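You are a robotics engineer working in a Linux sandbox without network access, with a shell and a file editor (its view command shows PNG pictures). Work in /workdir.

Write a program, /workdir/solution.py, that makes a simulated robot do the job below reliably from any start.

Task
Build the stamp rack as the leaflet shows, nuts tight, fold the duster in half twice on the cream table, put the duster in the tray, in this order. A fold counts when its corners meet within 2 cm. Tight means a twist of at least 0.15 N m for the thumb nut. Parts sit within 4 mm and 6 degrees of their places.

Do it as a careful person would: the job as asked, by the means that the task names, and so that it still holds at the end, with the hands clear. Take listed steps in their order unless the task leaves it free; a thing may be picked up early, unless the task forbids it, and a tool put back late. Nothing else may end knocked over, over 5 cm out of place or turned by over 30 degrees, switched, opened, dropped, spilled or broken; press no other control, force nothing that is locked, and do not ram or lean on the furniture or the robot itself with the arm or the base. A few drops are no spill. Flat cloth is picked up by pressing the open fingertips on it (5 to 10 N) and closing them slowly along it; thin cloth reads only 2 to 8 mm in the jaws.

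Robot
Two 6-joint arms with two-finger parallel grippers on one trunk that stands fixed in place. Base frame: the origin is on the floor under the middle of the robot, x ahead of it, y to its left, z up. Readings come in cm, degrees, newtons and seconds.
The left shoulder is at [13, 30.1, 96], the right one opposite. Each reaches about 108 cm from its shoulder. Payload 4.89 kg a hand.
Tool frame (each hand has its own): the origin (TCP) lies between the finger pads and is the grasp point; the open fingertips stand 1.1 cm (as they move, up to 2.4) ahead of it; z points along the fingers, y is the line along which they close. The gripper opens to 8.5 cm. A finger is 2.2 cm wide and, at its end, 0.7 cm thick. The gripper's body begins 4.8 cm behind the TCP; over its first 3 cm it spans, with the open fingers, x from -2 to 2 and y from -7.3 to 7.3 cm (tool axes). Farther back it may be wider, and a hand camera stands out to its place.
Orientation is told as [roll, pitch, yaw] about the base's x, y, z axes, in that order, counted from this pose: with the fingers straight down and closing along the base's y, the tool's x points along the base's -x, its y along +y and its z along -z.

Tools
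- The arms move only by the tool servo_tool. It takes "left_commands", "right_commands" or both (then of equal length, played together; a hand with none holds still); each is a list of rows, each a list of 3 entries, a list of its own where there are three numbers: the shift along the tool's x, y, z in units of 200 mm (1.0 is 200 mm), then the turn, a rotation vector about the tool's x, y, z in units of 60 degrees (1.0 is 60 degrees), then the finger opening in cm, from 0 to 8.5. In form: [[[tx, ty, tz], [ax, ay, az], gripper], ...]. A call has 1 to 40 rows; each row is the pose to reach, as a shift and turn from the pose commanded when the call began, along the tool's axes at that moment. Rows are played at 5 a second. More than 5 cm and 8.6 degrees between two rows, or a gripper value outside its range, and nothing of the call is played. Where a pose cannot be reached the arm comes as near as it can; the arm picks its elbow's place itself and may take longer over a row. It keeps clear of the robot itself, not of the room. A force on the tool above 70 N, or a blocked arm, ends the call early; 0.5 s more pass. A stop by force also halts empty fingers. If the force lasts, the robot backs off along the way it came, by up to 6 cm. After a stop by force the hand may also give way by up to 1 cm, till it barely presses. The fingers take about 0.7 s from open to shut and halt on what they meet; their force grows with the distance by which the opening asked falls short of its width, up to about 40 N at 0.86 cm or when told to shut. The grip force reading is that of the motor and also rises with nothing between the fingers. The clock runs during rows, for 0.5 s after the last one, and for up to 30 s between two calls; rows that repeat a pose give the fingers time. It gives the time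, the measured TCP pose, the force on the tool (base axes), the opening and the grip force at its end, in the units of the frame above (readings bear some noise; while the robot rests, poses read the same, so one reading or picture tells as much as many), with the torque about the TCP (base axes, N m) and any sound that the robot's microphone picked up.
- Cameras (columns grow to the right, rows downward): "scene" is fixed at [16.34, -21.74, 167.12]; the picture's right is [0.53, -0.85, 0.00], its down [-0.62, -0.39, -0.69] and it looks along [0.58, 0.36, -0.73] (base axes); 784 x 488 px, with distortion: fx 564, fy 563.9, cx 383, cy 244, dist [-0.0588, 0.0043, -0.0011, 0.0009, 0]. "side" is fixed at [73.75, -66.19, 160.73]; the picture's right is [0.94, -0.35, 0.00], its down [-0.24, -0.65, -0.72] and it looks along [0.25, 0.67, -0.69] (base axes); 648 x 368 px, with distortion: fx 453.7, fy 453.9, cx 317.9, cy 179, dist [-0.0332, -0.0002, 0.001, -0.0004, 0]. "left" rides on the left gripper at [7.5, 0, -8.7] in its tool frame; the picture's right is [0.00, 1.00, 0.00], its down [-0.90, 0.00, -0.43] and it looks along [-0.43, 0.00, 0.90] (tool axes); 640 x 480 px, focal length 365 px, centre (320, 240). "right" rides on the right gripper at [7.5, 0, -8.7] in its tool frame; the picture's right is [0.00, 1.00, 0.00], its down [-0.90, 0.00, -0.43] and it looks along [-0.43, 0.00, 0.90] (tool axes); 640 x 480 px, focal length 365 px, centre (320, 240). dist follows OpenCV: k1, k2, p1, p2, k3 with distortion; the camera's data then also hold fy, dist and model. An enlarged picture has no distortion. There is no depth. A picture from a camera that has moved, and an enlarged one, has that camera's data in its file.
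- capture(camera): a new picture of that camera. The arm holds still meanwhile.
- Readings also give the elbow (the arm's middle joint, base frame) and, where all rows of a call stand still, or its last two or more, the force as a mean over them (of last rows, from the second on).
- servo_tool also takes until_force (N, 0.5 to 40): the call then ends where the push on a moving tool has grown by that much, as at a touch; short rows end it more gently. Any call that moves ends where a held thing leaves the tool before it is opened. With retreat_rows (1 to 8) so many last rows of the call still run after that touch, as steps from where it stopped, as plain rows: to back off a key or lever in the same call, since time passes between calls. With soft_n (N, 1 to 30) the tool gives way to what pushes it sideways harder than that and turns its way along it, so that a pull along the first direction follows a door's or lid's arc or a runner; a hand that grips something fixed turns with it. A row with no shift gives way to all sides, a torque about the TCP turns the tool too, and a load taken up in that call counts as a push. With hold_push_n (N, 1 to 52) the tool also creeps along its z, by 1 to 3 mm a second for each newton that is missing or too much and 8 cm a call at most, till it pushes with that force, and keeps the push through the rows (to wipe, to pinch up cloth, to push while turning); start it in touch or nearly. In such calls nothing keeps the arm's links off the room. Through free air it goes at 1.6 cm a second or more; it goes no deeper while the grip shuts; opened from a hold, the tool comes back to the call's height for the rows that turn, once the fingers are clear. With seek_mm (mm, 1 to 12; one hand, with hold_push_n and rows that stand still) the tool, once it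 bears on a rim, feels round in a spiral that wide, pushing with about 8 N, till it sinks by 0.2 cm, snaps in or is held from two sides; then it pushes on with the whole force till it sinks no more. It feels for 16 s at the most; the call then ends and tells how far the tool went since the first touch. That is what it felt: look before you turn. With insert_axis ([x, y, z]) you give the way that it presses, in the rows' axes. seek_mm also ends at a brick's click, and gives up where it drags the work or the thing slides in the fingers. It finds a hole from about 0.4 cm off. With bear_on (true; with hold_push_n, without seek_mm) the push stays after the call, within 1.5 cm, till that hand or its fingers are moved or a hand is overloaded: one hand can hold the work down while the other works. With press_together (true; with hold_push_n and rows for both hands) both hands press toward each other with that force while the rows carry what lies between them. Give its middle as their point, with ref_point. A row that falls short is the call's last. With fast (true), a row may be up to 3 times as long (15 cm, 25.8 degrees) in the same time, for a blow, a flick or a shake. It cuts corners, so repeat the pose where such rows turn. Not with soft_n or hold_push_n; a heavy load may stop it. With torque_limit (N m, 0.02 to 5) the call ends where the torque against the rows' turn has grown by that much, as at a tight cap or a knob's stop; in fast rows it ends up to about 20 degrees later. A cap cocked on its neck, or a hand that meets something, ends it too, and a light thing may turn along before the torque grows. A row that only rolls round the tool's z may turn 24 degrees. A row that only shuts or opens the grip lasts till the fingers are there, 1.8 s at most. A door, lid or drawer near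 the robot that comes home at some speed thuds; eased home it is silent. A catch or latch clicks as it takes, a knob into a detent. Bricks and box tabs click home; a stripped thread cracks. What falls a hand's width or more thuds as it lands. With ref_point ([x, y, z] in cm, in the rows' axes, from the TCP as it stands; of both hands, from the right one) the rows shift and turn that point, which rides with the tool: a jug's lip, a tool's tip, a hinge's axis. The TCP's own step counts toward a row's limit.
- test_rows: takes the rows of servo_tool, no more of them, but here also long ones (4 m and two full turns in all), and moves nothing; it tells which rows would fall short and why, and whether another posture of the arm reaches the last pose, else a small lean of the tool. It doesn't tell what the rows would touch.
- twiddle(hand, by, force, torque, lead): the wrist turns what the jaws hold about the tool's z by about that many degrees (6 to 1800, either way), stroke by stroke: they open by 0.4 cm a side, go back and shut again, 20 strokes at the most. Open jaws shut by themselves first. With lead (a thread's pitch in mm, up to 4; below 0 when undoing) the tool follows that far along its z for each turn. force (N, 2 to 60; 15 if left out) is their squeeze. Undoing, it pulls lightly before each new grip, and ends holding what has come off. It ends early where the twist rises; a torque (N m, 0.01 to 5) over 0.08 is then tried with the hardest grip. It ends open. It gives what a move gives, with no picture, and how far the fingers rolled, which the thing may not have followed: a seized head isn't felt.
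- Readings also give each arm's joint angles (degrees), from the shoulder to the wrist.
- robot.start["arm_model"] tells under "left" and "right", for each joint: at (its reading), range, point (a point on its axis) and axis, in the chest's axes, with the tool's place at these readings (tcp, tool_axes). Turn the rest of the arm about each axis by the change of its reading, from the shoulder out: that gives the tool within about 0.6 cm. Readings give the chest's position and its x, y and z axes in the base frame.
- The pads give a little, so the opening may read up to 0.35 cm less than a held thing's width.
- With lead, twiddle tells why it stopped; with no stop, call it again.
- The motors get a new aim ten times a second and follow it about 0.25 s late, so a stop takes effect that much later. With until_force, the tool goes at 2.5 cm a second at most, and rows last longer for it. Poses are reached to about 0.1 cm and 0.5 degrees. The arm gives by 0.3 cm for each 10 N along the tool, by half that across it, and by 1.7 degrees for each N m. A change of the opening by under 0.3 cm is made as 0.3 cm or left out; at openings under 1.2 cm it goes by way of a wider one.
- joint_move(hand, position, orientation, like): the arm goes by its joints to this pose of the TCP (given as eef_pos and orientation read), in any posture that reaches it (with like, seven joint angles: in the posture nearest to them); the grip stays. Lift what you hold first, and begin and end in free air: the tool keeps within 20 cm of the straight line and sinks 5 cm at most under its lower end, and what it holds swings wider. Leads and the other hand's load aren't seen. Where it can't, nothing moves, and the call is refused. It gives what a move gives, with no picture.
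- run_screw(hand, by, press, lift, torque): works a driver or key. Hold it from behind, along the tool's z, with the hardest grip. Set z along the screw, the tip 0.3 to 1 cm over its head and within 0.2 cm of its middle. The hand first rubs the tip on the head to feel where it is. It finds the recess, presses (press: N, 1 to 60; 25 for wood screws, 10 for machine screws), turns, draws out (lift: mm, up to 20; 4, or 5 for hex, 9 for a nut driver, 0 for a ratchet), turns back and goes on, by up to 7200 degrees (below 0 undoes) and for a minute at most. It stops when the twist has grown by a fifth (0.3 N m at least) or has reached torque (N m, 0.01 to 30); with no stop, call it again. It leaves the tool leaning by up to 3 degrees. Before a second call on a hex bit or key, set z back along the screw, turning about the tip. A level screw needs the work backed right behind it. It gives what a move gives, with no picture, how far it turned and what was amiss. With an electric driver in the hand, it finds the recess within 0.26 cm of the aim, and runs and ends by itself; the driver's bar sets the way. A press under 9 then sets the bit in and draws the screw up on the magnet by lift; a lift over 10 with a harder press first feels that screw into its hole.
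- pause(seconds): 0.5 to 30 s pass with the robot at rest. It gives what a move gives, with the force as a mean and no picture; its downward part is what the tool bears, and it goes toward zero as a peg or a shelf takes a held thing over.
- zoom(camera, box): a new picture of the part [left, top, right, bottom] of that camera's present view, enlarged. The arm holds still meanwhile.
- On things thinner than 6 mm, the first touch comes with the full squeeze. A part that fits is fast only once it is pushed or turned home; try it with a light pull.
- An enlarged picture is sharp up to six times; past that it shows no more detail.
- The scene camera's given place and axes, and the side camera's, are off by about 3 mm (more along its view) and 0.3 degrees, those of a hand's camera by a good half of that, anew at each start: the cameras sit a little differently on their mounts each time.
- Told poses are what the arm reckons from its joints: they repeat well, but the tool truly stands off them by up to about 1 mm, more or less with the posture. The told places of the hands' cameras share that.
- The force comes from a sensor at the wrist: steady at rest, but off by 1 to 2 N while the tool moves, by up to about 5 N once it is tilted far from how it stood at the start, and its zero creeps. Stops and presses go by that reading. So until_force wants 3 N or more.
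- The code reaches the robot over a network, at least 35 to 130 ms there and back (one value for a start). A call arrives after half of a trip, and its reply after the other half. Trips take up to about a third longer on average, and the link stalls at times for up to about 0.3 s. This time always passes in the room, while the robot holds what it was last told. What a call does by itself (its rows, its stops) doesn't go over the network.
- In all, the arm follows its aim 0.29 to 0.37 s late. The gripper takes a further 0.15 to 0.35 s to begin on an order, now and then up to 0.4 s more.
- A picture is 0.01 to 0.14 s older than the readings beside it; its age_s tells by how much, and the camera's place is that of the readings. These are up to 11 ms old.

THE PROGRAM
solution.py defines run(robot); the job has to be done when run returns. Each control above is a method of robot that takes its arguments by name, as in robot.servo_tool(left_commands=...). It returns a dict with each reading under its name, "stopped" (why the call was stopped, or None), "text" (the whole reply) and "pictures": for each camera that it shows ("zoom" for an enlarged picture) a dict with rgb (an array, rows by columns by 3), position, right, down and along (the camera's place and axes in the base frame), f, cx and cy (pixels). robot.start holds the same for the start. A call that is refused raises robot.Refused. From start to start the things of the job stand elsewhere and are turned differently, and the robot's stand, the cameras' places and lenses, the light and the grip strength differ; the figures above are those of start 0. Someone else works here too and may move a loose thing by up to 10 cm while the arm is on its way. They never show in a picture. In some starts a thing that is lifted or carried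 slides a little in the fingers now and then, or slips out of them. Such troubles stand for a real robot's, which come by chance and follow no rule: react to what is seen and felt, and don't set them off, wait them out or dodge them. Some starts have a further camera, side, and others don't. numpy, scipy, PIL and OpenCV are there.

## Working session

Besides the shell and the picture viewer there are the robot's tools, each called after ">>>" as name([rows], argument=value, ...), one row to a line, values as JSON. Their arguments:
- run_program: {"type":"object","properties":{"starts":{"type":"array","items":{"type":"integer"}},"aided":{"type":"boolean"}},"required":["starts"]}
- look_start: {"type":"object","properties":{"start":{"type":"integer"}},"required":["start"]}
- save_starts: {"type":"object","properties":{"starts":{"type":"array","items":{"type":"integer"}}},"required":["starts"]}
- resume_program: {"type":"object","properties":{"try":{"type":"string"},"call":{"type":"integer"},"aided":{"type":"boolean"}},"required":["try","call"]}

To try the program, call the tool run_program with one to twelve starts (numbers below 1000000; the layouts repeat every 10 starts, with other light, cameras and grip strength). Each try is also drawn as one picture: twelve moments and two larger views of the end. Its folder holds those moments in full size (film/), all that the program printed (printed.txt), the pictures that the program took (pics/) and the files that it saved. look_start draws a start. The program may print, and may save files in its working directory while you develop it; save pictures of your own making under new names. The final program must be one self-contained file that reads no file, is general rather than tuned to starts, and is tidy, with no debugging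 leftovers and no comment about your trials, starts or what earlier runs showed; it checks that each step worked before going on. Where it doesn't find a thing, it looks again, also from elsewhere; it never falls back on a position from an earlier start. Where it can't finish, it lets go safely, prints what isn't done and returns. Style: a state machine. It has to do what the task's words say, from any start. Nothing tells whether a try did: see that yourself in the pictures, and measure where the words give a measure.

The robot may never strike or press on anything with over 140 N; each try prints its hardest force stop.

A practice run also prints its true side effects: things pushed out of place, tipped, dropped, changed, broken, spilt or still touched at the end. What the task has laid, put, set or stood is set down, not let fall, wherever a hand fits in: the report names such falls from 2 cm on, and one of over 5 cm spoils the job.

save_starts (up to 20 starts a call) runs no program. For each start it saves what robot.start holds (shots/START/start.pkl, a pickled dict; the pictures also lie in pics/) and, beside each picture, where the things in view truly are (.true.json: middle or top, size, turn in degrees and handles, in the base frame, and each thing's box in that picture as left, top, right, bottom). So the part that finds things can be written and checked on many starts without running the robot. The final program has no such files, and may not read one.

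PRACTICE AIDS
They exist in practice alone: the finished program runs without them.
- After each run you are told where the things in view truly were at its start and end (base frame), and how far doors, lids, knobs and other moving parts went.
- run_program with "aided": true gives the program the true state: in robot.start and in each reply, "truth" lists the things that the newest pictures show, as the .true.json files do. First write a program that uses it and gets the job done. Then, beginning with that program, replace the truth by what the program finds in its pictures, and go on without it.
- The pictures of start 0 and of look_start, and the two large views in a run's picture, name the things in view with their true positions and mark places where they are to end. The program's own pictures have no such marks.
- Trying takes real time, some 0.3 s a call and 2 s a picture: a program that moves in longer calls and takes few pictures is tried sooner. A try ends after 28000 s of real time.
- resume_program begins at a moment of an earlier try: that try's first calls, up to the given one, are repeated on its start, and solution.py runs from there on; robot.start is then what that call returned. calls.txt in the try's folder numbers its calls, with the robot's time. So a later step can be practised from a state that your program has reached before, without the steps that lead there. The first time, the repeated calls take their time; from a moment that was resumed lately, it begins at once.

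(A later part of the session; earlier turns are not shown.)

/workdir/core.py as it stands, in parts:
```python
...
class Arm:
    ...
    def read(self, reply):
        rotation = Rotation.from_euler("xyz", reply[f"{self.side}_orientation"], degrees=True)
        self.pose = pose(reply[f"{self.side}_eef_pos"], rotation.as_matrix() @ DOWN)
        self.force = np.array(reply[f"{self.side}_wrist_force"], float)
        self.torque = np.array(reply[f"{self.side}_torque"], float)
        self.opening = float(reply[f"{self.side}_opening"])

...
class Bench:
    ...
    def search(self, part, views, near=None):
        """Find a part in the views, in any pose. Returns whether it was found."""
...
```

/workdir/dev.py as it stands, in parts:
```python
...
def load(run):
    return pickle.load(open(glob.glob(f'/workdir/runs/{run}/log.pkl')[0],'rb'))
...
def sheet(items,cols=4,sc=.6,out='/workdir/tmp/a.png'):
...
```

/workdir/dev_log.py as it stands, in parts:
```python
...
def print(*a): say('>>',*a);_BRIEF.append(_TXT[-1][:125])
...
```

```bash
cd /workdir && grep -v "seen " runs/071_start215/log.txt | awk -F'[[ ]' '$2>=225' | cut -c1-150 | grep -n "knob\|>>" | head -90; cat src/70_rack.py
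```

```text
12:[245 454s] #44 review board:[74.7 49.9 75.3]/0 red stamp:[80.6 50.  78.5]/0 blue stamp:[67.  21.8 75.6]/91 green stamp:[80.6 54.6 78.5]/0 knob:[66.1 2
24:[258 471s] >> assemble: the left hand stopped on its way (stopped in row 2 (left hand): the held thing left the tool; the commanded pose is now the me
26:[259 473s] >> regroup: the red stamp slipped out of the fingers
29:[268 483s] #49 survey board:[74.7 49.9 75.3]/0 red stamp:[80.5 49.9 78.5]/0 blue stamp:[67.  21.8 75.6]/91 green stamp:[80.6 54.6 78.5]/0 knob:[66.1 2
32:[272 488s] #50 review board:[74.7 49.9 75.3]/0 red stamp:[80.5 49.9 78.5]/0 blue stamp:[67.  21.8 75.6]/91 green stamp:[80.6 54.6 78.5]/0 knob:[66.1 2
91:[368 626s] #75 inspect knob [66.12 29.43 75.1 ] err [ 0.02 -0.07 -0.2 ] tilt 0/90
92:[368 626s] take knob yaw 0 slant 0 w 2.6 op 4.8 cost 3 [91.22 44.28 85.3 ]
93:[370 628s] confirm knob 0.38/46 [-0.07 -0.07  0.  ]
94:[370 628s] #76 hover knob [66.05 29.35 75.1 ] err [-0.05 -0.15 -0.2 ] tilt 0/90
95:[373 633s] grip knob 2.55 [ 0.   -0.03  0.01] [-1.   0.5  0.4]
96:[374 633s] hold knob 0.30/35 [-0.03  0.03  0.  ]
97:[374 633s] #77 taken knob [66.08 29.35 75.1 ] err [-0.02  0.05 -0.3 ] tilt 0/90
98:[378 641s] watch knob 0.33/32 [-0.12 -0.   -0.06] [ 0.   -4.99 -0.  ]
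99:[378 641s] #78 held knob [91.27 44.26 91.18] err [-0.03  0.06 -0.22] tilt 5/90
102:[381 646s] peck knob [0. 0. 0.] 0.63/0.80 [ 0.05 -0.06]
103:[388 654s] peck knob [0.17 0.   0.  ] 0.61/0.80 [ 0.17 -0.09]
104:[391 659s] peck knob [-0.17  0.    0.  ] 0.59/0.80 [-0.11  0.  ]
105:[398 668s] peck knob [0.09 0.15 0.  ] 0.64/0.80 [0.08 0.05]
106:[401 672s] peck knob [-0.09 -0.15  0.  ] 0.47/0.80 [-0.05 -0.15]
107:[405 678s] peck knob [-0.08  0.15  0.  ] 0.66/0.80 [-0.06  0.11]
108:[409 684s] peck knob [ 0.09 -0.15  0.  ] 0.50/0.80 [ 0.15 -0.17]
109:[416 692s] peck knob [0.32 0.   0.  ] 0.52/0.80 [ 0.3  -0.04]
110:[423 701s] peck knob [-0.32  0.    0.  ] 0.59/0.80 [-0.27  0.05]
111:[427 706s] peck knob [0.26 0.19 0.  ] 0.66/0.80 [0.32 0.22]
112:[433 714s] peck knob [-0.26 -0.19  0.  ] 0.31/0.80 [-0.21 -0.24]
113:[434 718s] press knob -0.39 [-1.7 -5.9 15. ] False
114:[442 733s] #80 fitted knob [90.96 43.9  86.4 ] err [-0.04  2.2   0.3 ] tilt 0/180
115:[442 733s] >> assemble: the knob does not show in its place
118:[459 752s] #81 survey board:[74.7 49.9 75.3]/0 knob:MISSING knob:[74.7 31.2 75.1]/0 knob:[74.1 49.9 76.7]/0
121:[463 757s] #82 review board:[74.7 49.9 75.3]/0 knob:MISSING knob:[74.7 31.2 75.1]/0 knob:[74.1 49.9 76.7]/0
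123:[467 762s] #83 inspect knob [74.68 31.36 75.1 ] err [ 0.08 -0.04  0.  ] tilt 0/0
124:[467 762s] take knob yaw 0 slant 0 w 2.6 op 4.8 cost 3 [91.24 44.29 85.3 ]
125:[469 765s] confirm knob 0.74/47 [-0.04  0.03  0.  ]
126:[469 765s] #84 hover knob [74.64 31.38 75.1 ] err [ 0.04 -0.02  0.  ] tilt 0/0
127:[472 770s] grip knob 2.55 [-0.01 -0.03  0.  ] [-0.7  0.   0.7]
128:[473 770s] hold knob 0.65/35 [ 0.05 -0.01  0.  ]
129:[473 770s] #85 taken knob [74.59 31.34 75.1 ] err [-0.01 -0.06  0.  ] tilt 0/0
130:[476 777s] watch knob 0.72/35 [-0.01 -0.02  0.04] [-0.    0.09 -0.  ]
131:[476 777s] #86 held knob [91.27 44.29 91.22] err [-0.03 -0.01  0.02] tilt 0/0
134:[479 783s] peck knob [0. 0. 0.] 0.11/0.80 [0.02 0.01]
136:[480 786s] press knob -0.05 [-2.6  1.4 23.8] True
137:[484 791s] #88 fitted knob [91.41 44.55 86.4 ] err [ 0.11  0.05 -0.  ] tilt 0/0
139:[488 796s] #89 inspect knob [74.08 49.95 76.7 ] err [ 0.08 -0.05 -0.  ] tilt 0/0
140:[488 796s] take knob yaw 15 slant 0 w 2.6 op 4.8 cost 3 [91.37 39.29 85.3 ]
141:[490 798s] confirm knob 0.70/46 [0.11 0.09 0.  ]
142:[490 798s] #90 hover knob [74.19 50.05 76.7 ] err [ 0.19  0.05 -0.  ] tilt 0/0
143:[493 804s] grip knob 2.55 [ 0.02 -0.01  0.  ] [-0.8  0.3  0.6]
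144:[494 804s] hold knob 0.35/34 [ 0.15 -0.01  0.  ]
145:[494 804s] #91 taken knob [74.05 49.99 76.7 ] err [ 0.05 -0.01 -0.  ] tilt 0/0
146:[497 811s] watch knob 0.52/34 [ 0.02 -0.01  0.04] [ 0.    0.11 -0.  ]
147:[497 811s] #92 held knob [91.38 39.32 91.07] err [-0.02  0.02 -0.03] tilt 0/0
150:[500 816s] peck knob [0. 0. 0.] 0.09/0.80 [0.02 0.05]
152:[501 819s] press knob -0.04 [-2.5  1.9 24.2] True
153:[505 824s] #94 fitted knob [91.34 39.45 86.4 ] err [ 0.14  0.05 -0.  ] tilt 0/0
155:[505 824s] >> assemble: the next part is not in sight
158:[522 844s] #95 survey board:[74.7 49.9 75.3]/0 knob:MISSING
161:[526 849s] #96 review board:[74.7 49.9 75.3]/0 knob:MISSING
163:[526 849s] >> assemble: the next part is not in sight
166:[543 870s] #97 survey board:[74.7 49.9 75.3]/0 knob:MISSING
169:[547 875s] #98 review board:[74.7 49.9 75.3]/0 knob:MISSING
171:[547 875s] >> assemble: the next part is not in sight
174:[564 899s] #99 survey board:[74.7 49.9 75.3]/0 knob:MISSING
177:[568 908s] #100 review board:[74.7 49.9 75.3]/0 knob:MISSING
179:[568 908s] >> assemble: the next part is not in sight
182:[585 930s] #101 survey board:[74.7 49.9 75.3]/0 knob:[88.6 49.1 75.1]/0
185:[589 938s] #102 review board:[74.7 49.9 75.3]/0 knob:[88.6 49.1 75.1]/0
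187:[593 944s] #103 inspect knob [88.51 49.02 75.1 ] err [ -2.79   4.52 -11.3 ] tilt 0/0
188:[593 944s] >> assemble: the hand cannot get at the knob
191:[602 956s] #104 survey board:[74.7 49.9 75.3]/0 knob:[88.7 48.9 74.9]/68
194:[606 961s] #105 review board:[74.7 49.9 75.3]/0 knob:[88.7 48.9 74.9]/68
196:[610 967s] >> assemble: the knob is no longer where it was
199:[627 988s] #106 survey board:[74.7 49.9 75.3]/0 knob:MISSING
202:[631 996s] #107 review board:[74.7 49.9 75.3]/0 knob:MISSING
204:[631 996s] >> assemble: the next part is not in sight
207:[648 1017s] #108 survey board:[74.7 49.9 75.3]/0 knob:MISSING
210:[652 1026s] #109 review board:[74.7 49.9 75.3]/0 knob:MISSING
212:[652 1026s] >> assemble: the next part is not in sight
215:[661 1037s] #110 survey board:[74.7 49.9 75.3]/0 knob:[88.3 48.8 75.1]/0
218:[665 1042s] #111 review board:[74.7 49.9 75.3]/0 knob:[88.3 48.8 75.1]/0
220:[669 1048s] #112 inspect knob [88.51 48.97 75.1 ] err [ -2.79   4.47 -11.3 ] tilt 0/0
221:[669 1048s] >> assemble: the hand cannot get at the knob
223:[670 1052s] >> Not done: build the stamp rack, fold the duster twice, put the duster in the tray.
224:[670 1052s] >> END real 1170 pics 220
# ---------------------------------------------------------------- building the rack

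Place = namedtuple("Place", "kind colour frame entry drop", defaults=[0.0])

BAR_UNDER = SOCKET_FLOOR + POST_TOP
BAR_TOP = BAR_UNDER + BAR_THICK
# The leaflet's steps in order: each part's place on the base, how far above it the part first
# engages, and how far above it the fingers may have to let go.
PLACES = [
    Place("pad", "purple", pose((0, 0, RECESS_FLOOR)), BASE_TOP - RECESS_FLOOR, 0.15),
    *(Place("post", "walnut", pose((0, y, SOCKET_FLOOR)), BASE_TOP - SOCKET_FLOOR) for y in (-SOCKET_Y, SOCKET_Y)),
    Place("bar", "beech", pose((0, 0, BAR_UNDER)), STUD_TOP - POST_TOP),
    *(Place("nut", "brass", pose((0, y, BAR_TOP)), STUD_TOP - POST_TOP - BAR_THICK) for y in (-SOCKET_Y, SOCKET_Y)),
    *(Place("stamp", colour, pose((0, y, BAR_TOP - COLLAR_UNDER)), 1.1, 0.7) for colour, y in SLOT_Y.items()),
    *(Place("knob", "black", pose((0, y, BAR_TOP + COLLAR_TOP - COLLAR_UNDER)), PEG_TOP - COLLAR_TOP)
      for y in SLOT_Y.values()),
]
PECKS = [np.zeros(3)] + [radius * heading(angle) for radius, angles in (
    (0.17, (0, 180, 60, 240, 120, 300)), (0.32, (0, 180, 36, 216, 144, 324, 72, 252, 108, 288))) for angle in angles]
LOW_CORNERS = ((-1, 1), (-1, -1), (-1, 1))
ROLL_LIMIT = 155
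THREAD_PITCH = 0.1
# The angle through which a nut runs down its stud before it nears the bar.
FREE_RUN = 2050
# The twist (N m) that a nut has to bear, with a margin over the 0.15 that counts as tight, and the twist to try for.
TIGHT, AMPLE = 0.2, 0.26


class Builder(Handler):
    """Puts the kit's parts in their places, one at a time."""

    def __init__(self, rig, arm):
        super().__init__(rig, arm)
        self.filled = {}
        self.home = self.unfinished = None

    def target(self, place):
        return self.bench.base.pose @ place.frame

    @property
    def open_places(self):
        return [index for index in range(len(PLACES)) if index not in self.filled]

    def candidates(self, place):
        return [part for part in self.bench.parts
                if (part.kind, part.colour) == (place.kind, place.colour) and not part.fitted]

    def seen_at(self, part, frame, views, ways=SLIDING):
        """The part's fit near a pose if the views show its outline and its colour there, else None."""
        others = self.bench.known(part)
        fit = fit_shape(part.shape, frame, views, ways, FINE, others)
        points = apply(fit.pose, part.shape.core[part.shape.core[:, 2] < (2.1 if part.kind == "stamp" else 99)])
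        shades = np.concatenate([view.colour_at(part.colour, points)[
            view.shows(points) & ~hidden_by(others, points, view.eye)] for view in views])
        self.note("seen", part, f"{fit.score:.2f}/{fit.seen} colour {shades.sum():.0f}/{len(shades)}", fit.pose[:3, 3] - frame[:3, 3])  #DEV
        return fit if fit.score > (0.2 if shades.sum() > 0.15 * len(shades) else 0.45) else None

    def follow_rack(self, views):
        """Move what has been built to where the views show its bar, or else its base. Returns how far that is."""
        bench, built = self.bench, [self.bench.base, *self.filled.values()]
        anchor = next((part for part in built if part.kind == "bar"), bench.base)
        before = anchor.cloud
        fit = fit_shape(anchor.shape, anchor.pose, views, SLIDING, COARSE[1:], bench.known(anchor))
        for other in fits_nearby(anchor.shape, anchor.pose, views, bench.known(*built)):
            fit = other if other.score > fit.score + 0.03 else fit
        self.note("rack", anchor, fit.score, fit.pose[:3, 3] - anchor.pose[:3, 3])  #DEV
        if fit.score > SURE - 0.08 * bool(self.filled):
            change = fit.pose @ inverse(anchor.pose)
            for part in built:
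                part.pose = change @ part.pose
        elif self.filled or not bench.search(anchor, views):
            raise Setback("the rack is not in sight")
        return norm(anchor.cloud - before).max()

    def look_at_rack(self, attempt):
        """Two views of the rack from its front, farther off at each attempt; the hand follows it if it has shifted."""
        for _ in range(3):
            views = []
            for y in (3.5, -3.5):
                self.travel(hand_pose(apply(self.bench.base.pose, (-8 - attempt, y, 23 + 2 * attempt))), WIDE)
                views.append(self.rig.look(self.arm))
            if self.follow_rack(views) < 3:
                break
        return views

    def review(self, attempt=0):
        """Note which parts are in their places, and whether the next one has been left half in."""
        views = self.look_at_rack(attempt)
        for index, part in list(self.filled.items()):
            if not self.seen_at(part, part.pose, views):
                part.pose, part.fitted = None, False
                del self.filled[index]
        self.unfinished = None
        for place in [PLACES[index] for index in self.open_places[:1]]:
            part = min(self.candidates(place), key=lambda part: part.pose is not None)
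            heights = (0, place.entry / 2, place.entry) if place.kind in ("nut", "knob") else (0,)
            fits = [self.seen_at(part, shifted(self.target(place), Z * up), views, UPRIGHT) for up in heights]
            if any(fits):
                part.pose, self.unfinished = max(filter(None, fits), key=lambda fit: fit.score).pose, part
        self.show("review", views)  #DEV

    def nearest_fitted(self, kind, target):
        return min((part for part in self.filled.values() if part.kind == kind),
                   key=lambda part: norm(part.pose[:2, 3] - target[:2, 3]))

    def spare_at(self, base_pose):
        """How much of the arm's length is left at the farther nut, were the base at this pose."""
        return min(self.arm.posture(hand_pose(apply(base_pose, (0, y, BAR_TOP + 3.5)))).spare
                   for y in (-SOCKET_Y, SOCKET_Y))

    def site(self):
        """Where to build: where the base is, or a little nearer if the far nut would be out of reach there."""
        base = self.bench.base
        if self.spare_at(base.pose) > 0.7 and base.tilt < 3:
            return base.pose
        if self.home is None or norm(self.home[:3, 3] - base.pose[:3, 3]) > 5:
            self.home = level(at_height(base.pose[:3, 3], TABLE), base.yaw)
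        space = Space(self.bench, *(part for part in self.bench.parts if part.round or part is base))
        outward, options = self.arm.outward(base.middle), [(self.spare_at(self.home), self.home)]
        for distance, aside, yaw in itertools.product(np.arange(0.6, 4.3, 0.6), range(-60, 61, 20), range(-8, 9, 4)):
            site = shifted(self.home @ level((0, 0, 0), yaw), -distance * heading(outward + aside))
            if space.admits_part(base, site, 0.8):
                options.append((min(self.spare_at(site), 2.2) - 0.1 * distance - 0.02 * abs(yaw), site))
        return max(options, key=lambda option: option[0])[1]

    def prepare_site(self):
        """Move away the small parts that the rack would hem in, and bring the base within reach."""
        base, site = self.bench.base, self.site()
        for part in self.bench.known():
            on_table = self.bench.floor(part.middle, base, part) == TABLE
            if part.round and on_table and base.shape.depth(apply(inverse(site), part.cloud)).max() > -2.8:
                self.inspect(part)
                plan = self.planner.restaging(part)
                if plan:
                    self.restage(plan)
        if norm(apply(site, base.shape.hull) - apply(base.pose, base.shape.hull)).max() > 0.5:
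            self.fetch([base], site)
            self.put_down(site)
            base.pose = level(at_height(base.pose[:3, 3], TABLE), base.yaw)
            self.inspect(base)

    def sight(self, part, point, radius, ways=freedom([X, Y])):
        """Refine a standing part's pose from an enlarged view round one of its points. Returns the shift."""
        view = self.rig.look_at(self.arm, [apply(part.pose, point)], radius)
        if self.load:
            self.load.pose = self.load_pose
        fit = fit_shape(part.shape, part.pose, [view], ways, (0.6,) + FINE, self.bench.known(part), point)
        shift = apply(fit.pose, point) - apply(part.pose, point)
        self.note("sight", part, f"{fit.score:.2f}/{fit.seen}", shift)  #DEV
        if fit.score < 0.25 or norm(shift) > 1.0:
            self.show("lost", [view], part)  #DEV
            raise Setback(f"the {part.name} is not where it should be")
        part.pose = fit.pose
        self.show("sight", [view], part)  #DEV
        return shift

    def height_over(self, target):
        return self.load_pose[2, 3] - target[2, 3]

    def hold_at(self, frame, point=(0.0, 0.0, 0.0), tries=4):
        """Bring the load to a pose, with one of its points right on its place."""
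        goal = self.hand_for(frame)
        if not self.arm.reaches(goal, -0.4):
            raise Setback(f"the arm cannot bring the {self.load.name} to its place in this grip")
        self.rig.move(self.arm, [goal], step=1.0, rest=1)
        self.rig.settle(self.arm, goal, apply(self.hold, point), tries=tries)
        self.check_hold()

    def peck(self, target, entry, depth, force):
        """Lower the load onto a stud or peg, trying round about until it sinks by the given depth."""
        for offset in PECKS:
            self.hold_at(shifted(target, offset + Z * (entry + 0.4)))
            self.lower(entry + 0.7 + 0.05 * force, force)
            self.note("peck", self.load, offset, f"{self.height_over(target):.2f}/{entry:.2f}", self.load_pose[:2, 3] - target[:2, 3])  #DEV
            if self.height_over(target) < entry - depth:
                return
            self.rise(0.4)
        raise Setback(f"the {self.load.name} does not go on")

    def corner_first(self, target, entry):
        """Put a block into its hollow: one corner dips in and finds the hollow's corner, the rest follows."""
        half = self.load.shape.hull.max(0)[:2]
        for attempt, corner in enumerate(LOW_CORNERS):
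            pivot, out = np.array([*(half * corner), 0]), np.array([*corner, 0]) * (0.2 + 0.08 * attempt)
            tilt = np.degrees([-corner[1] * 0.085 / half[1], corner[0] * 0.085 / half[0], 0])

            def at(shift, height, share):
                return target @ pose(pivot + shift + Z * height, turn(tilt * share)) @ pose(-pivot)

            self.hold_at(at(-out, entry + 0.5, 1), pivot, tries=2)
            self.lower(1.3, 3.5)
            rim = apply(inverse(target) @ self.load_pose, pivot)[2]
            self.rig.glide(self.arm, [self.hand_for(at(0.9 * out, rim - 0.12, 1))], step=0.09)
            way = [at(0.9 * out, rim - 0.25, 0.5), at(0.8 * out, rim - 0.3, 0), at(0.8 * out, -0.6, 0)]
            self.rig.glide(self.arm, [self.hand_for(frame) for frame in way], step=0.18, until_force=9)
            self.check_hold()
            self.note("corner", self.load, f"rim {rim - entry:.2f} h {self.height_over(target):.2f}", self.arm.force, angle_between(self.load_pose[:3, 2], Z))  #DEV
            if self.height_over(target) < entry - 0.25:
                self.rig.glide(self.arm, [self.hand_for(pose(self.load_pose[:3, 3], target[:3, :3]))], step=0.2)
                self.lower(self.height_over(target) + 0.7, 8)
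                if self.height_over(target) < 0.3:
                    return
            self.rise(entry + 0.8 - self.height_over(target))
        raise Setback(f"the {self.load.name} does not go into the base")

    def fit_pad(self, place, target):
        base = self.bench.base
        relative = inverse(base.pose) @ target
        self.sight(base, Z * BASE_TOP, 9.0, SLIDING)
        self.corner_first(base.pose @ relative, place.entry)

    def fit_post(self, place, target):
        shift = self.sight(self.bench.base, at_height(place.frame[:3, 3], BASE_TOP), 4.0)
        self.corner_first(shifted(target, shift), place.entry)

    def fit_bar(self, place, target):
        studs, hand = [], self.arm.aim
        for y in (-SOCKET_Y, SOCKET_Y):
            post = self.nearest_fitted("post", target @ pose(Y * y))
            beside = apply(post.pose, Z * STUD_TOP) - 4.0 * hand[:3, 0] - 4.5 * target[:3, 0]
            self.travel(pose(at_height(beside, hand[2, 3]), hand[:3, :3]))
            self.sight(post, Z * POST_TOP, 2.2)
            studs.append(apply(post.pose, Z * STUD_TOP))
        self.note("studs", self.load, norm(studs[1] - studs[0]))  #DEV
        target = level(at_height(np.mean(studs, 0), target[2, 3]), bearing(studs[1] - studs[0]) - 90)
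        self.travel(shifted(self.hand_for(target), Z * (place.entry + 1.6)))
        self.watch_hold()
        self.peck(target, place.entry, 0.9, 4.5)
        self.lower(self.height_over(target) + 0.6, 7)

    def fit_nut(self, place, target):
        bar, hole = self.nearest_fitted("bar", target), at_height(place.frame[:3, 3], BAR_THICK)
        self.sight(bar, hole, 2.8)
        target = pose(at_height(apply(bar.pose, hole), target[2, 3]), target[:3, :3])
        self.hold_at(shifted(target, 0.7 * self.arm.aim[:3, 1] + Z * (place.entry + 0.5)), tries=0)
        if not self.lower(1.5, 4):
            raise Setback("the nut did not meet the stud")
        stud = self.height_over(target)
        self.rise(0.4)
        self.peck(target, stud, 0.14, 4)
        turned = self.screw_down(FREE_RUN)
        if turned < 0.55 * FREE_RUN:
            self.unscrew(turned + 200)
            raise Setback("the nut binds before it is down")

    def regrip_nut(self, roll, lead_in=1):
        """Let go of the nut, turn the wrist to an angle and grip the nut again."""
        self.rig.roll(self.arm, self.arm.roll - roll, self.grasp.width + 1.0, lead_in=lead_in, end_grip=0)
        self.check_hold()

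    def screw_down(self, free_run):
        """Turn the nut stroke by stroke, slowly once past its free run, and tighten it. Returns the angle turned."""
        arm, turned, tries = self.arm, 0.0, 4
        while tries:
            if turned > 2 * FREE_RUN:
                raise Setback("the nut does not take the thread")
            if arm.roll < 30 - ROLL_LIMIT:
                self.regrip_nut(ROLL_LIMIT)
            roll = arm.roll
            stroke, step = (free_run - turned, 23) if turned < free_run - 30 else (2 * ROLL_LIMIT, 8)
            stroke = min(stroke, roll + ROLL_LIMIT)
            bears = self.rig.roll(arm, stroke, 0, THREAD_PITCH * stroke / 360, step, torque_limit=0.1)
            self.check_hold()
            turned += roll - arm.roll
            self.note("stroke", self.load, round(turned), arm.position, arm.force, arm.torque[2], bool(bears))  #DEV
            if bears and self.tighten() > TIGHT:
                return turned
            tries -= bool(bears)
        self.release(gap=0.5, back=5.0)
        raise Setback("the nut does not get tight")

    def tighten(self):
        """Grip the nut afresh and turn it till the twist is ample or the fingers slip. Returns the most that it bore.

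        A push keeps the rack from turning along. The fingertips stay off the bar, whose friction would count as twist.
        """
        arm, on_bar = self.arm, TABLE + BAR_TOP + fingertip(self.grasp.width)
        self.rig.roll(arm, min(arm.roll + 40, 0), self.grasp.width + 1.0, lead_in=5)
        self.rise(max(on_bar + 0.55 - arm.position[2], 0))
        idle, most = arm.torque[2], 0.0
        self.rig.set_grip(arm, 0)
        for lead_in in [4] + [0] * 17:
            self.rig.roll(arm, 5, 0, step=2.5, lead_in=lead_in, hold_push_n=8, bear_on=True)
            self.check_hold()
            self.note("tight", self.load, round(arm.roll), arm.position[2] - on_bar, arm.force, arm.torque[2] - idle)  #DEV
            if arm.position[2] < on_bar + 0.15:
                break
            twist = arm.torque[2] - idle
            most = max(most, twist)
            if most > AMPLE or most > max(TIGHT, twist):
                break
        return most

    def unscrew(self, angle):
        stroke = 2 * ROLL_LIMIT
        for _ in range(math.ceil(angle / stroke)):
            self.regrip_nut(-ROLL_LIMIT, lead_in=3)
            self.rig.roll(self.arm, -stroke, 0, -THREAD_PITCH * stroke / 360)

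    def fit_stamp(self, place, target):
        bar = self.nearest_fitted("bar", target)
        self.sight(bar, at_height(place.frame[:3, 3], BAR_THICK), 4.0)
        target = pose(at_height(apply(bar.pose, place.frame[:3, 3]), target[2, 3]), target[:3, :3])
        front = -self.bench.base.pose[:3, 0]
        self.hold_at(shifted(target, 4.2 * front + Z * place.entry), Z * COLLAR_UNDER, tries=3)
        self.rig.glide(self.arm, [shifted(self.arm.aim, -4.2 * front)], step=0.4, until_force=4)
        self.check_hold()
        self.note("slid", self.load, self.load_pose[:3, 3] - target[:3, 3], self.arm.force)  #DEV
        if norm((self.load_pose[:3, 3] - target[:3, 3])[:2]) > 0.35:
            raise Setback(f"the {self.load.name} does not go into its slot")
        self.lower(place.entry + 0.2, 3.5)

    def fit_knob(self, place, target):
        stamp = self.nearest_fitted("stamp", target)
        self.sight(stamp, Z * COLLAR_TOP, 1.8)
        target = pose(at_height(apply(stamp.pose, Z * PEG_TOP), target[2, 3]), target[:3, :3])
        self.peck(target, place.entry, 0.4, 9)
        self.lower(1.5, 24, step=0.12)
        self.note("press", self.load, self.height_over(target), self.arm.force, "snap" in self.rig.heard)  #DEV
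        self.rig.glide(self.arm, [self.arm.pose], step=0.3)

    def press_knob(self, knob):
        """Push a knob that is on its peg home with the shut fingertips."""
        top = apply(knob.pose, 2 * knob.shape.middle)
        self.travel(hand_pose(top + Z * (fingertip(0) + 1.5)), 0)
        self.lower(4.0, 30, step=0.2)
        self.rise(4.0)

    def bring(self, place):
        """Fetch a part, put it in its place and let go. Returns the part."""
        plan = self.fetch(self.candidates(place), shifted(self.target(place), Z * place.drop))
        part, target, front = plan.part, shifted(plan.target, -Z * place.drop), -self.bench.base.pose[:3, 0]
        waiting = 5.5 * front + Z * (place.entry + 2.0) if place.kind == "stamp" else Z * (place.entry + 4.0)
        self.travel(shifted(self.hand_for(target), waiting))
        self.watch_hold()
        getattr(self, f"fit_{place.kind}")(place, target)
        self.release(gap=0.5, back=7.0 if place.kind == "post" else 5.0)
        part.pose = pose(at_height(part.pose[:3, 3], target[2, 3]), target[:3, :3])
        return part

    def fit(self, index):
        """Fill one of PLACES, or finish the part that was left there, and check that the part sits there."""
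        place, part = PLACES[index], self.unfinished
        self.unfinished, self.rig.heard = None, ""
        if part is None:
            part = self.bring(place)
        elif part.kind == "nut":
            plan = self.planner.mounting(part, part.pose, self.nearest_fitted("post", part.pose))
            if plan is None:
                raise Setback("the hand cannot get at the nut on its stud")
            self.seize(plan)
            self.screw_down(0)
            self.release(gap=0.5, back=5.0)
        if part.kind == "knob" and "snap" not in self.rig.heard:
            self.press_knob(part)
            self.rig.set_grip(self.arm, 4.0)
        view = self.rig.look_at(self.arm, part.cloud)
        fit = self.seen_at(part, part.pose, [view])
        self.show("fitted", [view], part)  #DEV
        part.pose = fit and fit.pose
        if not fit:
            raise Setback(f"the {part.name} does not show in its place")
        part.fitted = self.bench.base.fitted = True
        self.filled[index] = part
```

```bash
cd /workdir && export PYTHONPATH=$PYTHONPATH:/workdir && grep "knob\|>>" runs/071_start215/log.txt | cut -c1-170 | head -30; echo; cat runs/0[4-7]*/log.txt | grep "press knob" | awk '{print $5, $NF}' | sort -n | awk '{a[$1" "$2]++} END{for(k in a) print k, a[k]}' | sort -n | tr '\n' ';'; echo; cat runs/0[4-7]*/log.txt | grep "peck knob" | sed 's/.*peck knob \(\[[^]]*\]\).*/\1/' | sort | uniq -c | sort -rn; python3 - <<'E'
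from dev import *
L=load('071_start215')
ns=[i for i,e in enumerate(L) if e.get('part') is not None and e['part'] in (9,10,11) and i<=80]
print(ns)
sheet([('071_start215',ns)],cols=6,sc=.38)
E
```

```text
[27 25s] #0 survey board:[74.7 49.9 75.3]/0 base:[91.5 39.3 75.1]/0 bar:[67.6 49.9 76.9]/0 post:[81.6 41.  80. ]/0 post:[81.5 58.9 80. ]/0 pad:[92.2 58.8 74.8]/0 red stam
[50 73s] #5 inspect knob [90.66 52.88 75.1 ] err [ 0.06 -0.02  0.  ] tilt 180/180
[50 73s] take knob yaw 270 slant 150 w 2.6 op 4.8 cost 49 [67.2  29.43 75.68]
[52 78s] confirm knob 0.70/47 [-0.03 -0.08  0.  ]
[52 78s] #6 hover knob [90.63 52.8  75.1 ] err [ 0.03 -0.1   0.  ] tilt 180/180
[55 83s] grip knob 2.55 [-0.    0.06 -0.01] [ 0.4 -0.3  0.7]
[56 83s] hold knob 0.52/26 [ 0.02 -0.04  0.  ]
[56 83s] #7 taken knob [90.66 52.79 75.09] err [-0.04 -0.11 -0.01] tilt 180/180
[66 106s] #8 inspect knob [66.1  29.43 75.1 ] err [ 0.   -0.07 -0.2 ] tilt 0/90
[196 344s] #37 review board:[74.7 49.9 75.3]/0 red stamp:[80.6 50.  78.5]/0 blue stamp:[67.  21.8 75.6]/91 green stamp:[80.6 54.6 78.5]/0 knob:[66.1 29.4 75.1]/0 knob:[74
[245 454s] #44 review board:[74.7 49.9 75.3]/0 red stamp:[80.6 50.  78.5]/0 blue stamp:[67.  21.8 75.6]/91 green stamp:[80.6 54.6 78.5]/0 knob:[66.1 29.4 75.1]/0 knob:[74
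[258 471s] >> assemble: the left hand stopped on its way (stopped in row 2 (left hand): the held thing left the tool; the commanded pose is now the measured one)
[259 473s] >> regroup: the red stamp slipped out of the fingers
[268 483s] #49 survey board:[74.7 49.9 75.3]/0 red stamp:[80.5 49.9 78.5]/0 blue stamp:[67.  21.8 75.6]/91 green stamp:[80.6 54.6 78.5]/0 knob:[66.1 29.4 75.1]/0 knob:[74
[272 488s] #50 review board:[74.7 49.9 75.3]/0 red stamp:[80.5 49.9 78.5]/0 blue stamp:[67.  21.8 75.6]/91 green stamp:[80.6 54.6 78.5]/0 knob:[66.1 29.4 75.1]/0 knob:[74
[368 626s] #75 inspect knob [66.12 29.43 75.1 ] err [ 0.02 -0.07 -0.2 ] tilt 0/90
[368 626s] take knob yaw 0 slant 0 w 2.6 op 4.8 cost 3 [91.22 44.28 85.3 ]
[370 628s] confirm knob 0.38/46 [-0.07 -0.07  0.  ]
[370 628s] #76 hover knob [66.05 29.35 75.1 ] err [-0.05 -0.15 -0.2 ] tilt 0/90
[373 633s] grip knob 2.55 [ 0.   -0.03  0.01] [-1.   0.5  0.4]
[374 633s] hold knob 0.30/35 [-0.03  0.03  0.  ]
[374 633s] #77 taken knob [66.08 29.35 75.1 ] err [-0.02  0.05 -0.3 ] tilt 0/90
[378 641s] watch knob 0.33/32 [-0.12 -0.   -0.06] [ 0.   -4.99 -0.  ]
[378 641s] #78 held knob [91.27 44.26 91.18] err [-0.03  0.06 -0.22] tilt 5/90
[381 646s] peck knob [0. 0. 0.] 0.63/0.80 [ 0.05 -0.06]
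[388 654s] peck knob [0.17 0.   0.  ] 0.61/0.80 [ 0.17 -0.09]
[391 659s] peck knob [-0.17  0.    0.  ] 0.59/0.80 [-0.11  0.  ]
[398 668s] peck knob [0.09 0.15 0.  ] 0.64/0.80 [0.08 0.05]
[401 672s] peck knob [-0.09 -0.15  0.  ] 0.47/0.80 [-0.05 -0.15]
[405 678s] peck knob [-0.08  0.15  0.  ] 0.66/0.80 [-0.06  0.11]

-0.39 False 1;-0.34 True 2;-0.33 True 1;-0.17 False 1;-0.13 True 1;-0.09 True 2;-0.08 True 1;-0.07 True 2;-0.06 True 8;-0.05 True 19;-0.04 True 24;-0.03 True 24;-0.02 True 26;-0.01 True 22;-0.00 True 6;0.00 True 6;0.01 True 5;0.02 True 1;0.03 True 1;0.04 True 1;0.11 True 1;0.20 True 1;0.24 False 1;
    159 [0. 0. 0.]
     25 [0.17 0.   0.  ]
     21 [-0.17  0.    0.  ]
     20 [0.09 0.15 0.  ]
     14 [-0.09 -0.15  0.  ]
     14 [-0.08  0.15  0.  ]
     10 [0.32 0.   0.  ]
     10 [-0.32  0.    0.  ]
     10 [ 0.09 -0.15  0.  ]
      9 [0.26 0.19 0.  ]
      9 [-0.26 -0.19  0.  ]
      8 [0.1 0.3 0. ]
      8 [-0.26  0.19  0.  ]
      8 [ 0.26 -0.19  0.  ]
      3 [-0.1 -0.3  0. ]
      3 [-0.1  0.3  0. ]
      3 [ 0.1 -0.3  0. ]
[5, 6, 7, 8, 75, 76, 77, 78, 80]
```

View /workdir/tmp/a.png

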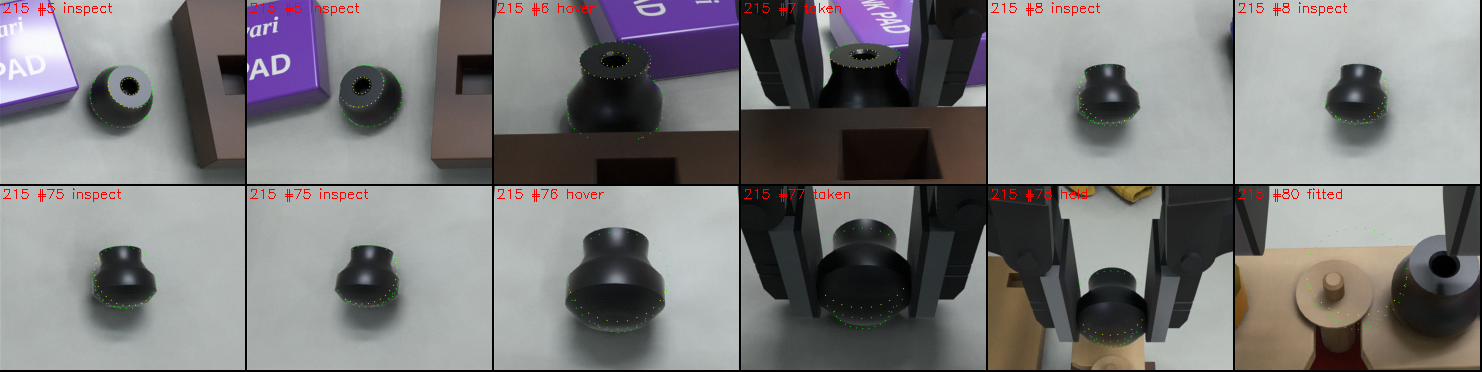

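```bash
cd /workdir && export PYTHONPATH=$PYTHONPATH:/workdir && python3 - <<'E'
import glob,re
for f in sorted(glob.glob('runs/0[3-7]*/log.txt')):
    T=open(f).read().splitlines();n=0;held=''
    for i,l in enumerate(T):
        if 'held knob' in l: held=l;n=0;w=T[i-1]
        if 'peck knob' in l:
            n+=1
            if n==1: first=l.split()[-4:] ;s=T[i-2]
            if 'peck' not in T[i+1] and n>1: print(f[5:17],n,held[held.find('err'):],'|',w.split()[4],'|',s[s.find('sight'):],'|',re.findall(r'[-\d.]+/0.80',l),T[i+1][10:60])
import collections
c=collections.Counter()
for f in sorted(glob.glob('runs/0[3-7]*/log.txt')):
    for l in open(f):
        m=re.search(r'#(\d+) inspect (knob|nut|\w+ stamp).*tilt (\d+)/(\d+)',l)
        if m:
            a,b=int(m.group(3)),int(m.group(4));c[m.group(2).split()[-1],b//10*10]+=1
            if abs(a-b)>14: print(f[5:17],m.groups())
print(sorted(c.items()))
E
```

```text
040_start120 4 err [ 0.01  0.2  -0.28] tilt 0/0 | 0.61/35 | sight red stamp 0.55/62 [0.05 0.02 0.  ] | ['-0.18/0.80']  !! heard: snap
040_start120 14 err [-0.06  0.28 -0.02] tilt 0/0 | 0.63/37 | sight blue stamp 0.55/62 [ 0.17 -0.08  0.  ] | ['0.09/0.80']  !! heard: snap
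040_start121 5 err [-0.01  0.02 -0.02] tilt 0/0 | 0.65/34 | sight red stamp 0.56/58 [ 0.06 -0.06  0.  ] | ['0.79/0.80']  !! heard: snap
040_start121 6 err [-0.01  0.02 -0.02] tilt 0/0 | 0.65/34 | sight red stamp 0.56/58 [ 0.06 -0.06  0.  ] | ['-0.00/0.80']  press knob -0.01 [-1.3 -0.5 23.4] True
040_start124 4 err [-0.04 -0.03 -0.03] tilt 0/0 | 0.64/35 | sight red stamp 0.58/58 [ 0.   -0.07  0.  ] | ['0.14/0.80']  !! heard: snap
040_start129 6 err [-0.01  0.07  0.05] tilt 0/0 | 0.64/34 | sight red stamp 0.52/64 [-0.02  0.06  0.  ] | ['0.13/0.80']  !! heard: snap
043_start150 6 err [-0.03  0.11 -0.05] tilt 0/0 | 0.67/34 | sight red stamp 0.55/61 [ 0.03 -0.02  0.  ] | ['0.09/0.80']  !! heard: snap
043_start151 4 err [ 0.05  0.28 -0.25] tilt 0/1 | 0.57/35 | sight red stamp 0.57/58 [0.12 0.11 0.  ] | ['0.37/0.80']  press knob -0.17 [-0.5  2.3 16.6] False
043_start152 3 err [ 0.04  0.02 -0.03] tilt 0/0 | 0.70/34 | sight red stamp 0.57/58 [-0.15 -0.05  0.  ] | ['0.01/0.80']  press knob 0.01 [-0.2  0.1  2.3] True
043_start154 9 err [ 0.12  0.22 -0.36] tilt 0/142 | 0.51/37 | sight blue stamp 0.59/58 [ 0.   -0.03  0.  ] | ['0.39/0.80']  press knob 0.24 [-1.  -0.7 21.9] False
043_start157 2 err [-0.01 -0.07  0.02] tilt 0/0 | 0.64/37 | sight red stamp 0.55/58 [0.06 0.   0.  ] | ['0.10/0.80']  !! heard: snap
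043_start157 14 err [-0.07  0.31  0.02] tilt 0/1 | 0.60/35 | sight blue stamp 0.58/60 [ 0.   -0.07  0.  ] | ['0.13/0.80']  !! heard: snap
047_start160 2 err [ 0.02  0.07 -0.02] tilt 0/0 | 0.76/43 | sight green stamp 0.48/57 [-0.01 -0.    0.  ] | ['0.11/0.80']  !! heard: snap
047_start161 4 err [-0.02  0.16  0.11] tilt 0/0 | 0.57/35 | sight red stamp 0.58/61 [0.05 0.06 0.  ] | ['0.25/0.80']  !! heard: snap
047_start165 6 err [-0.04  0.04 -0.06] tilt 0/0 | 0.65/35 | sight blue stamp 0.57/59 [ 0.05 -0.04  0.  ] | ['0.09/0.80']  !! heard: snap
047_start166 17 err [-0.07 -0.17  0.06] tilt 0/0 | 0.67/35 | sight blue stamp 0.56/58 [0.04 0.02 0.  ] | ['0.81/0.80']  >> assemble: the knob does not go on
047_start167 14 err [ 0.06  0.35 -0.06] tilt 0/0 | 0.51/35 | sight blue stamp 0.52/63 [-0.02 -0.15  0.  ] | ['0.09/0.80']  !! heard: snap
047_start167 2 err [ 0.06  0.04 -0.  ] tilt 0/0 | 0.66/36 | sight green stamp 0.49/61 [ 0.06 -0.02  0.  ] | ['0.13/0.80']  !! heard: snap
064_start197 4 err [-0.09  0.02  0.02] tilt 0/0 | 0.63/34 | sight green stamp 0.51/58 [-0.02 -0.01  0.  ] | ['0.10/0.80']  !! heard: snap
064_start201 2 err [ 0.03  0.12 -0.02] tilt 0/1 | 0.75/43 | sight green stamp 0.49/58 [ 0.05 -0.02  0.  ] | ['0.11/0.80']  !! heard: snap
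064_start203 14 err [-0.02  0.27  0.01] tilt 0/0 | 0.58/35 | sight red stamp 0.57/58 [0.03 0.   0.  ] | ['0.13/0.80']  !! heard: snap
071_start206 17 err [ 0.05 -0.21 -0.06] tilt 0/0 | 0.64/35 | sight blue stamp 0.56/58 [0.04 0.01 0.  ] | ['0.10/0.80']  !! heard: snap
071_start210 14 err [ 0.02  0.38 -0.08] tilt 0/0 | 0.58/36 | sight red stamp 0.55/62 [ 0.01 -0.02  0.  ] | ['0.11/0.80']  !! heard: snap
071_start210 17 err [ 0.01  0.34 -0.01] tilt 0/0 | 0.58/36 | sight blue stamp 0.58/61 [ 0.11 -0.05  0.  ] | ['0.79/0.80']  >> assemble: the knob does not go on
071_start212 4 err [-0.01  0.36 -0.34] tilt 0/1 | 0.59/35 | sight green stamp 0.51/59 [ 0.04 -0.05  0.  ] | ['-0.16/0.80']  !! heard: snap
071_start215 11 err [-0.03  0.06 -0.22] tilt 5/90 | 0.33/32 | sight red stamp 0.54/62 [0.03 0.02 0.  ] | ['0.31/0.80']  press knob -0.39 [-1.7 -5.9 15. ] False
040_start125 ('8', 'knob', '73', '90')
040_start128 ('79', 'knob', '73', '90')
043_start154 ('88', 'knob', '0', '135')
043_start155 ('8', 'knob', '74', '90')
043_start158 ('91', 'knob', '72', '90')
047_start165 ('8', 'knob', '0', '90')
047_start165 ('81', 'knob', '74', '90')
047_start166 ('89', 'knob', '75', '90')
047_start166 ('97', 'knob', '74', '90')
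064_start198 ('83', 'knob', '75', '90')
071_start205 ('8', 'knob', '74', '90')
071_start208 ('82', 'knob', '74', '90')
071_start211 ('93', 'knob', '72', '90')
071_start215 ('8', 'knob', '0', '90')
071_start215 ('75', 'knob', '0', '90')
[(('knob', 0), 183), (('knob', 60), 14), (('knob', 70), 1), (('knob', 90), 20), (('knob', 130), 1), (('knob', 180), 17), (('nut', 0), 134), (('nut', 90), 12), (('nut', 180), 21), (('stamp', 0), 172), (('stamp', 50), 1), (('stamp', 60), 6), (('stamp', 90), 32)]
```

```bash
cd /workdir && export PYTHONPATH=$PYTHONPATH:/workdir && python3 - <<'E'
import glob,re
from dev import *
items=[]
for r in ('071_start210','071_start206','064_start203','047_start166','047_start167'):
    T=open(f'runs/{r}/log.txt').read().splitlines()
    for i,l in enumerate(T):
        if 'held knob' in l and sum('peck' in x for x in T[i:i+16])>10:
            print(r);print('\n'.join(x[10:110] for x in T[i-8:i+1]));n=int(re.search(r'#(\d+)',l).group(1));items.append((r,[n-2,n-1,n]))
sheet(items,cols=6,sc=.4)
E
grep -n "knob" src/15_shapes.py src/50_plan.py
```

```text
071_start210
 #58 inspect knob [74.   59.99 76.7 ] err [ 0.   -0.01 -0.  ] tilt 0/0
 take knob yaw 30 slant 0 w 2.6 op 4.8 cost 3 [90.43 53.06 85.3 ]
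 confirm knob 0.70/46 [0.15 0.13 0.  ]
 #59 hover knob [74.15 60.13 76.7 ] err [ 0.15  0.13 -0.  ] tilt 0/0
 grip knob 2.57 [-0.01 -0.02  0.01] [-0.5  0.4  0.2]
 hold knob 0.39/35 [-0.1  -0.02  0.  ]
 #60 taken knob [74.24 60.15 76.7 ] err [ 0.24  0.15 -0.  ] tilt 0/0
 watch knob 0.58/36 [0.03 0.01 0.01] [ 0.   -0.06 -0.  ]
 #61 held knob [90.42 53.08 91.22] err [ 0.02  0.38 -0.08] tilt 0/0
071_start210
 #64 inspect knob [76.11 52.79 76.7 ] err [ 0.01 -0.01 -0.  ] tilt 0/0
 take knob yaw 15 slant 0 w 2.6 op 4.8 cost 3 [90.45 48.06 85.3 ]
 confirm knob 0.69/46 [0.15 0.07 0.  ]
 #65 hover knob [76.26 52.86 76.7 ] err [ 0.16  0.06 -0.  ] tilt 0/0
 grip knob 2.61 [ 0.01  0.01 -0.02] [-0.4  0.9  0.3]
 hold knob 0.38/36 [-0.1  -0.01  0.  ]
 #66 taken knob [76.35 52.88 76.7 ] err [ 0.25  0.08 -0.  ] tilt 0/0
 watch knob 0.58/36 [ 0.11  0.   -0.04] [-0.   -0.08 -0.  ]
 #67 held knob [90.41 48.04 91.19] err [ 0.01  0.34 -0.01] tilt 0/0
071_start206
 #68 inspect knob [73.96 55.13 76.7 ] err [-0.04  0.13 -0.  ] tilt 0/0
 take knob yaw 15 slant 0 w 2.6 op 4.8 cost 4 [91.89 40.59 85.3 ]
 confirm knob 0.68/47 [ 0.14 -0.01  0.  ]
 #69 hover knob [74.11 55.12 76.7 ] err [ 0.11  0.12 -0.  ] tilt 0/0
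 grip knob 2.57 [ 0.05  0.01 -0.03] [-0.5 -0.1  0.8]
 hold knob 0.36/36 [-0.12 -0.01 -0.  ]
 #70 taken knob [74.22 55.14 76.7 ] err [ 0.22  0.14 -0.  ] tilt 0/0
 watch knob 0.64/35 [ 0.09 -0.01 -0.09] [ 0.   -0.11 -0.  ]
 #71 held knob [91.85 40.59 91.24] err [ 0.05 -0.21 -0.06] tilt 0/0
064_start203
 #72 inspect knob [78.94 49.99 76.7 ] err [-0.06 -0.01 -0.  ] tilt 0/0
 take knob yaw 15 slant 0 w 2.6 op 4.8 cost 3 [94.54 44.1  85.3 ]
 confirm knob 0.68/46 [0.24 0.06 0.  ]
 #73 hover knob [79.18 50.05 76.7 ] err [ 0.18  0.05 -0.  ] tilt 0/0
 grip knob 2.55 [-0.02  0.    0.04] [ 0.8 -0.6  1.4]
 hold knob 0.37/35 [-0.08 -0.01  0.  ]
 #74 taken knob [79.26 50.07 76.7 ] err [ 0.26  0.07 -0.  ] tilt 0/0
 watch knob 0.58/35 [ 0.06 -0.    0.02] [-0.   -0.06  0.  ]
 #75 held knob [94.48 44.07 91.21] err [-0.02  0.27  0.01] tilt 0/0
047_start166
 #64 inspect knob [73.92 54.86 76.7 ] err [-0.08 -0.14 -0.  ] tilt 0/0
 take knob yaw 15 slant 0 w 2.6 op 4.8 cost 4 [92.   40.32 85.3 ]
 confirm knob 0.69/46 [0.17 0.04 0.  ]
 #65 hover knob [74.09 54.9  76.7 ] err [ 0.09 -0.1  -0.  ] tilt 0/0
 grip knob 2.56 [ 0.06 -0.01 -0.08] [-0.5  0.4  0.9]
 hold knob 0.37/35 [ 0.12 -0.03  0.  ]
 #66 taken knob [73.98 54.82 76.7 ] err [-0.02 -0.18  0.  ] tilt 0/0
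 watch knob 0.67/35 [0.03 0.01 0.  ] [-0.   0.1  0. ]
 #67 held knob [91.93 40.33 91.26] err [-0.07 -0.17  0.06] tilt 0/0
047_start167
 #72 inspect knob [74.01 59.99 76.7 ] err [ 0.01 -0.01 -0.  ] tilt 0/0
 take knob yaw 30 slant 0 w 2.6 op 4.8 cost 3 [90.37 52.   85.3 ]
 confirm knob 0.70/46 [0.14 0.13 0.  ]
 #73 hover knob [74.14 60.13 76.7 ] err [ 0.14  0.13 -0.  ] tilt 0/0
 grip knob 2.56 [-0.01 -0.03 -0.01] [ 0.  -0.4  0.5]
 hold knob 0.37/35 [-0.11  0.01  0.  ]
 #74 taken knob [74.24 60.17 76.7 ] err [0.24 0.17 0.  ] tilt 0/0
 watch knob 0.51/35 [0.02 0.02 0.02] [-0.   -0.01 -0.  ]
 #75 held knob [90.36 51.95 91.14] err [ 0.06  0.35 -0.06] tilt 0/0
src/15_shapes.py:155:    knob = [(0.92, 0.0), (0.85, 0.5), (1.3, 1.2), (1.3, 1.7), (0.9, 2.08), (0.45, 2.2)]
src/15_shapes.py:166:        "knob": lambda: Shape().turned(knob, colour).hole(circle(0.36), 0.0, -Z, colour, 1.0),
src/15_shapes.py:178:        self.round = kind in ("nut", "stamp", "knob")
src/50_plan.py:19:    "knob": [((0, 0, 1.45), 2.6, depth, ALL_ROUND) for depth in (0.85, 0.35)],
src/50_plan.py:22:LENGTHS = {"nut": 1.4, "stamp": PEG_TOP, "knob": 2.2}
src/50_plan.py:170:        slant = {"nut": 0, "stamp": 5, "knob": 10}.get(part.kind, 20)
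src/50_plan.py:177:            if part.kind in ("nut", "knob"):
```

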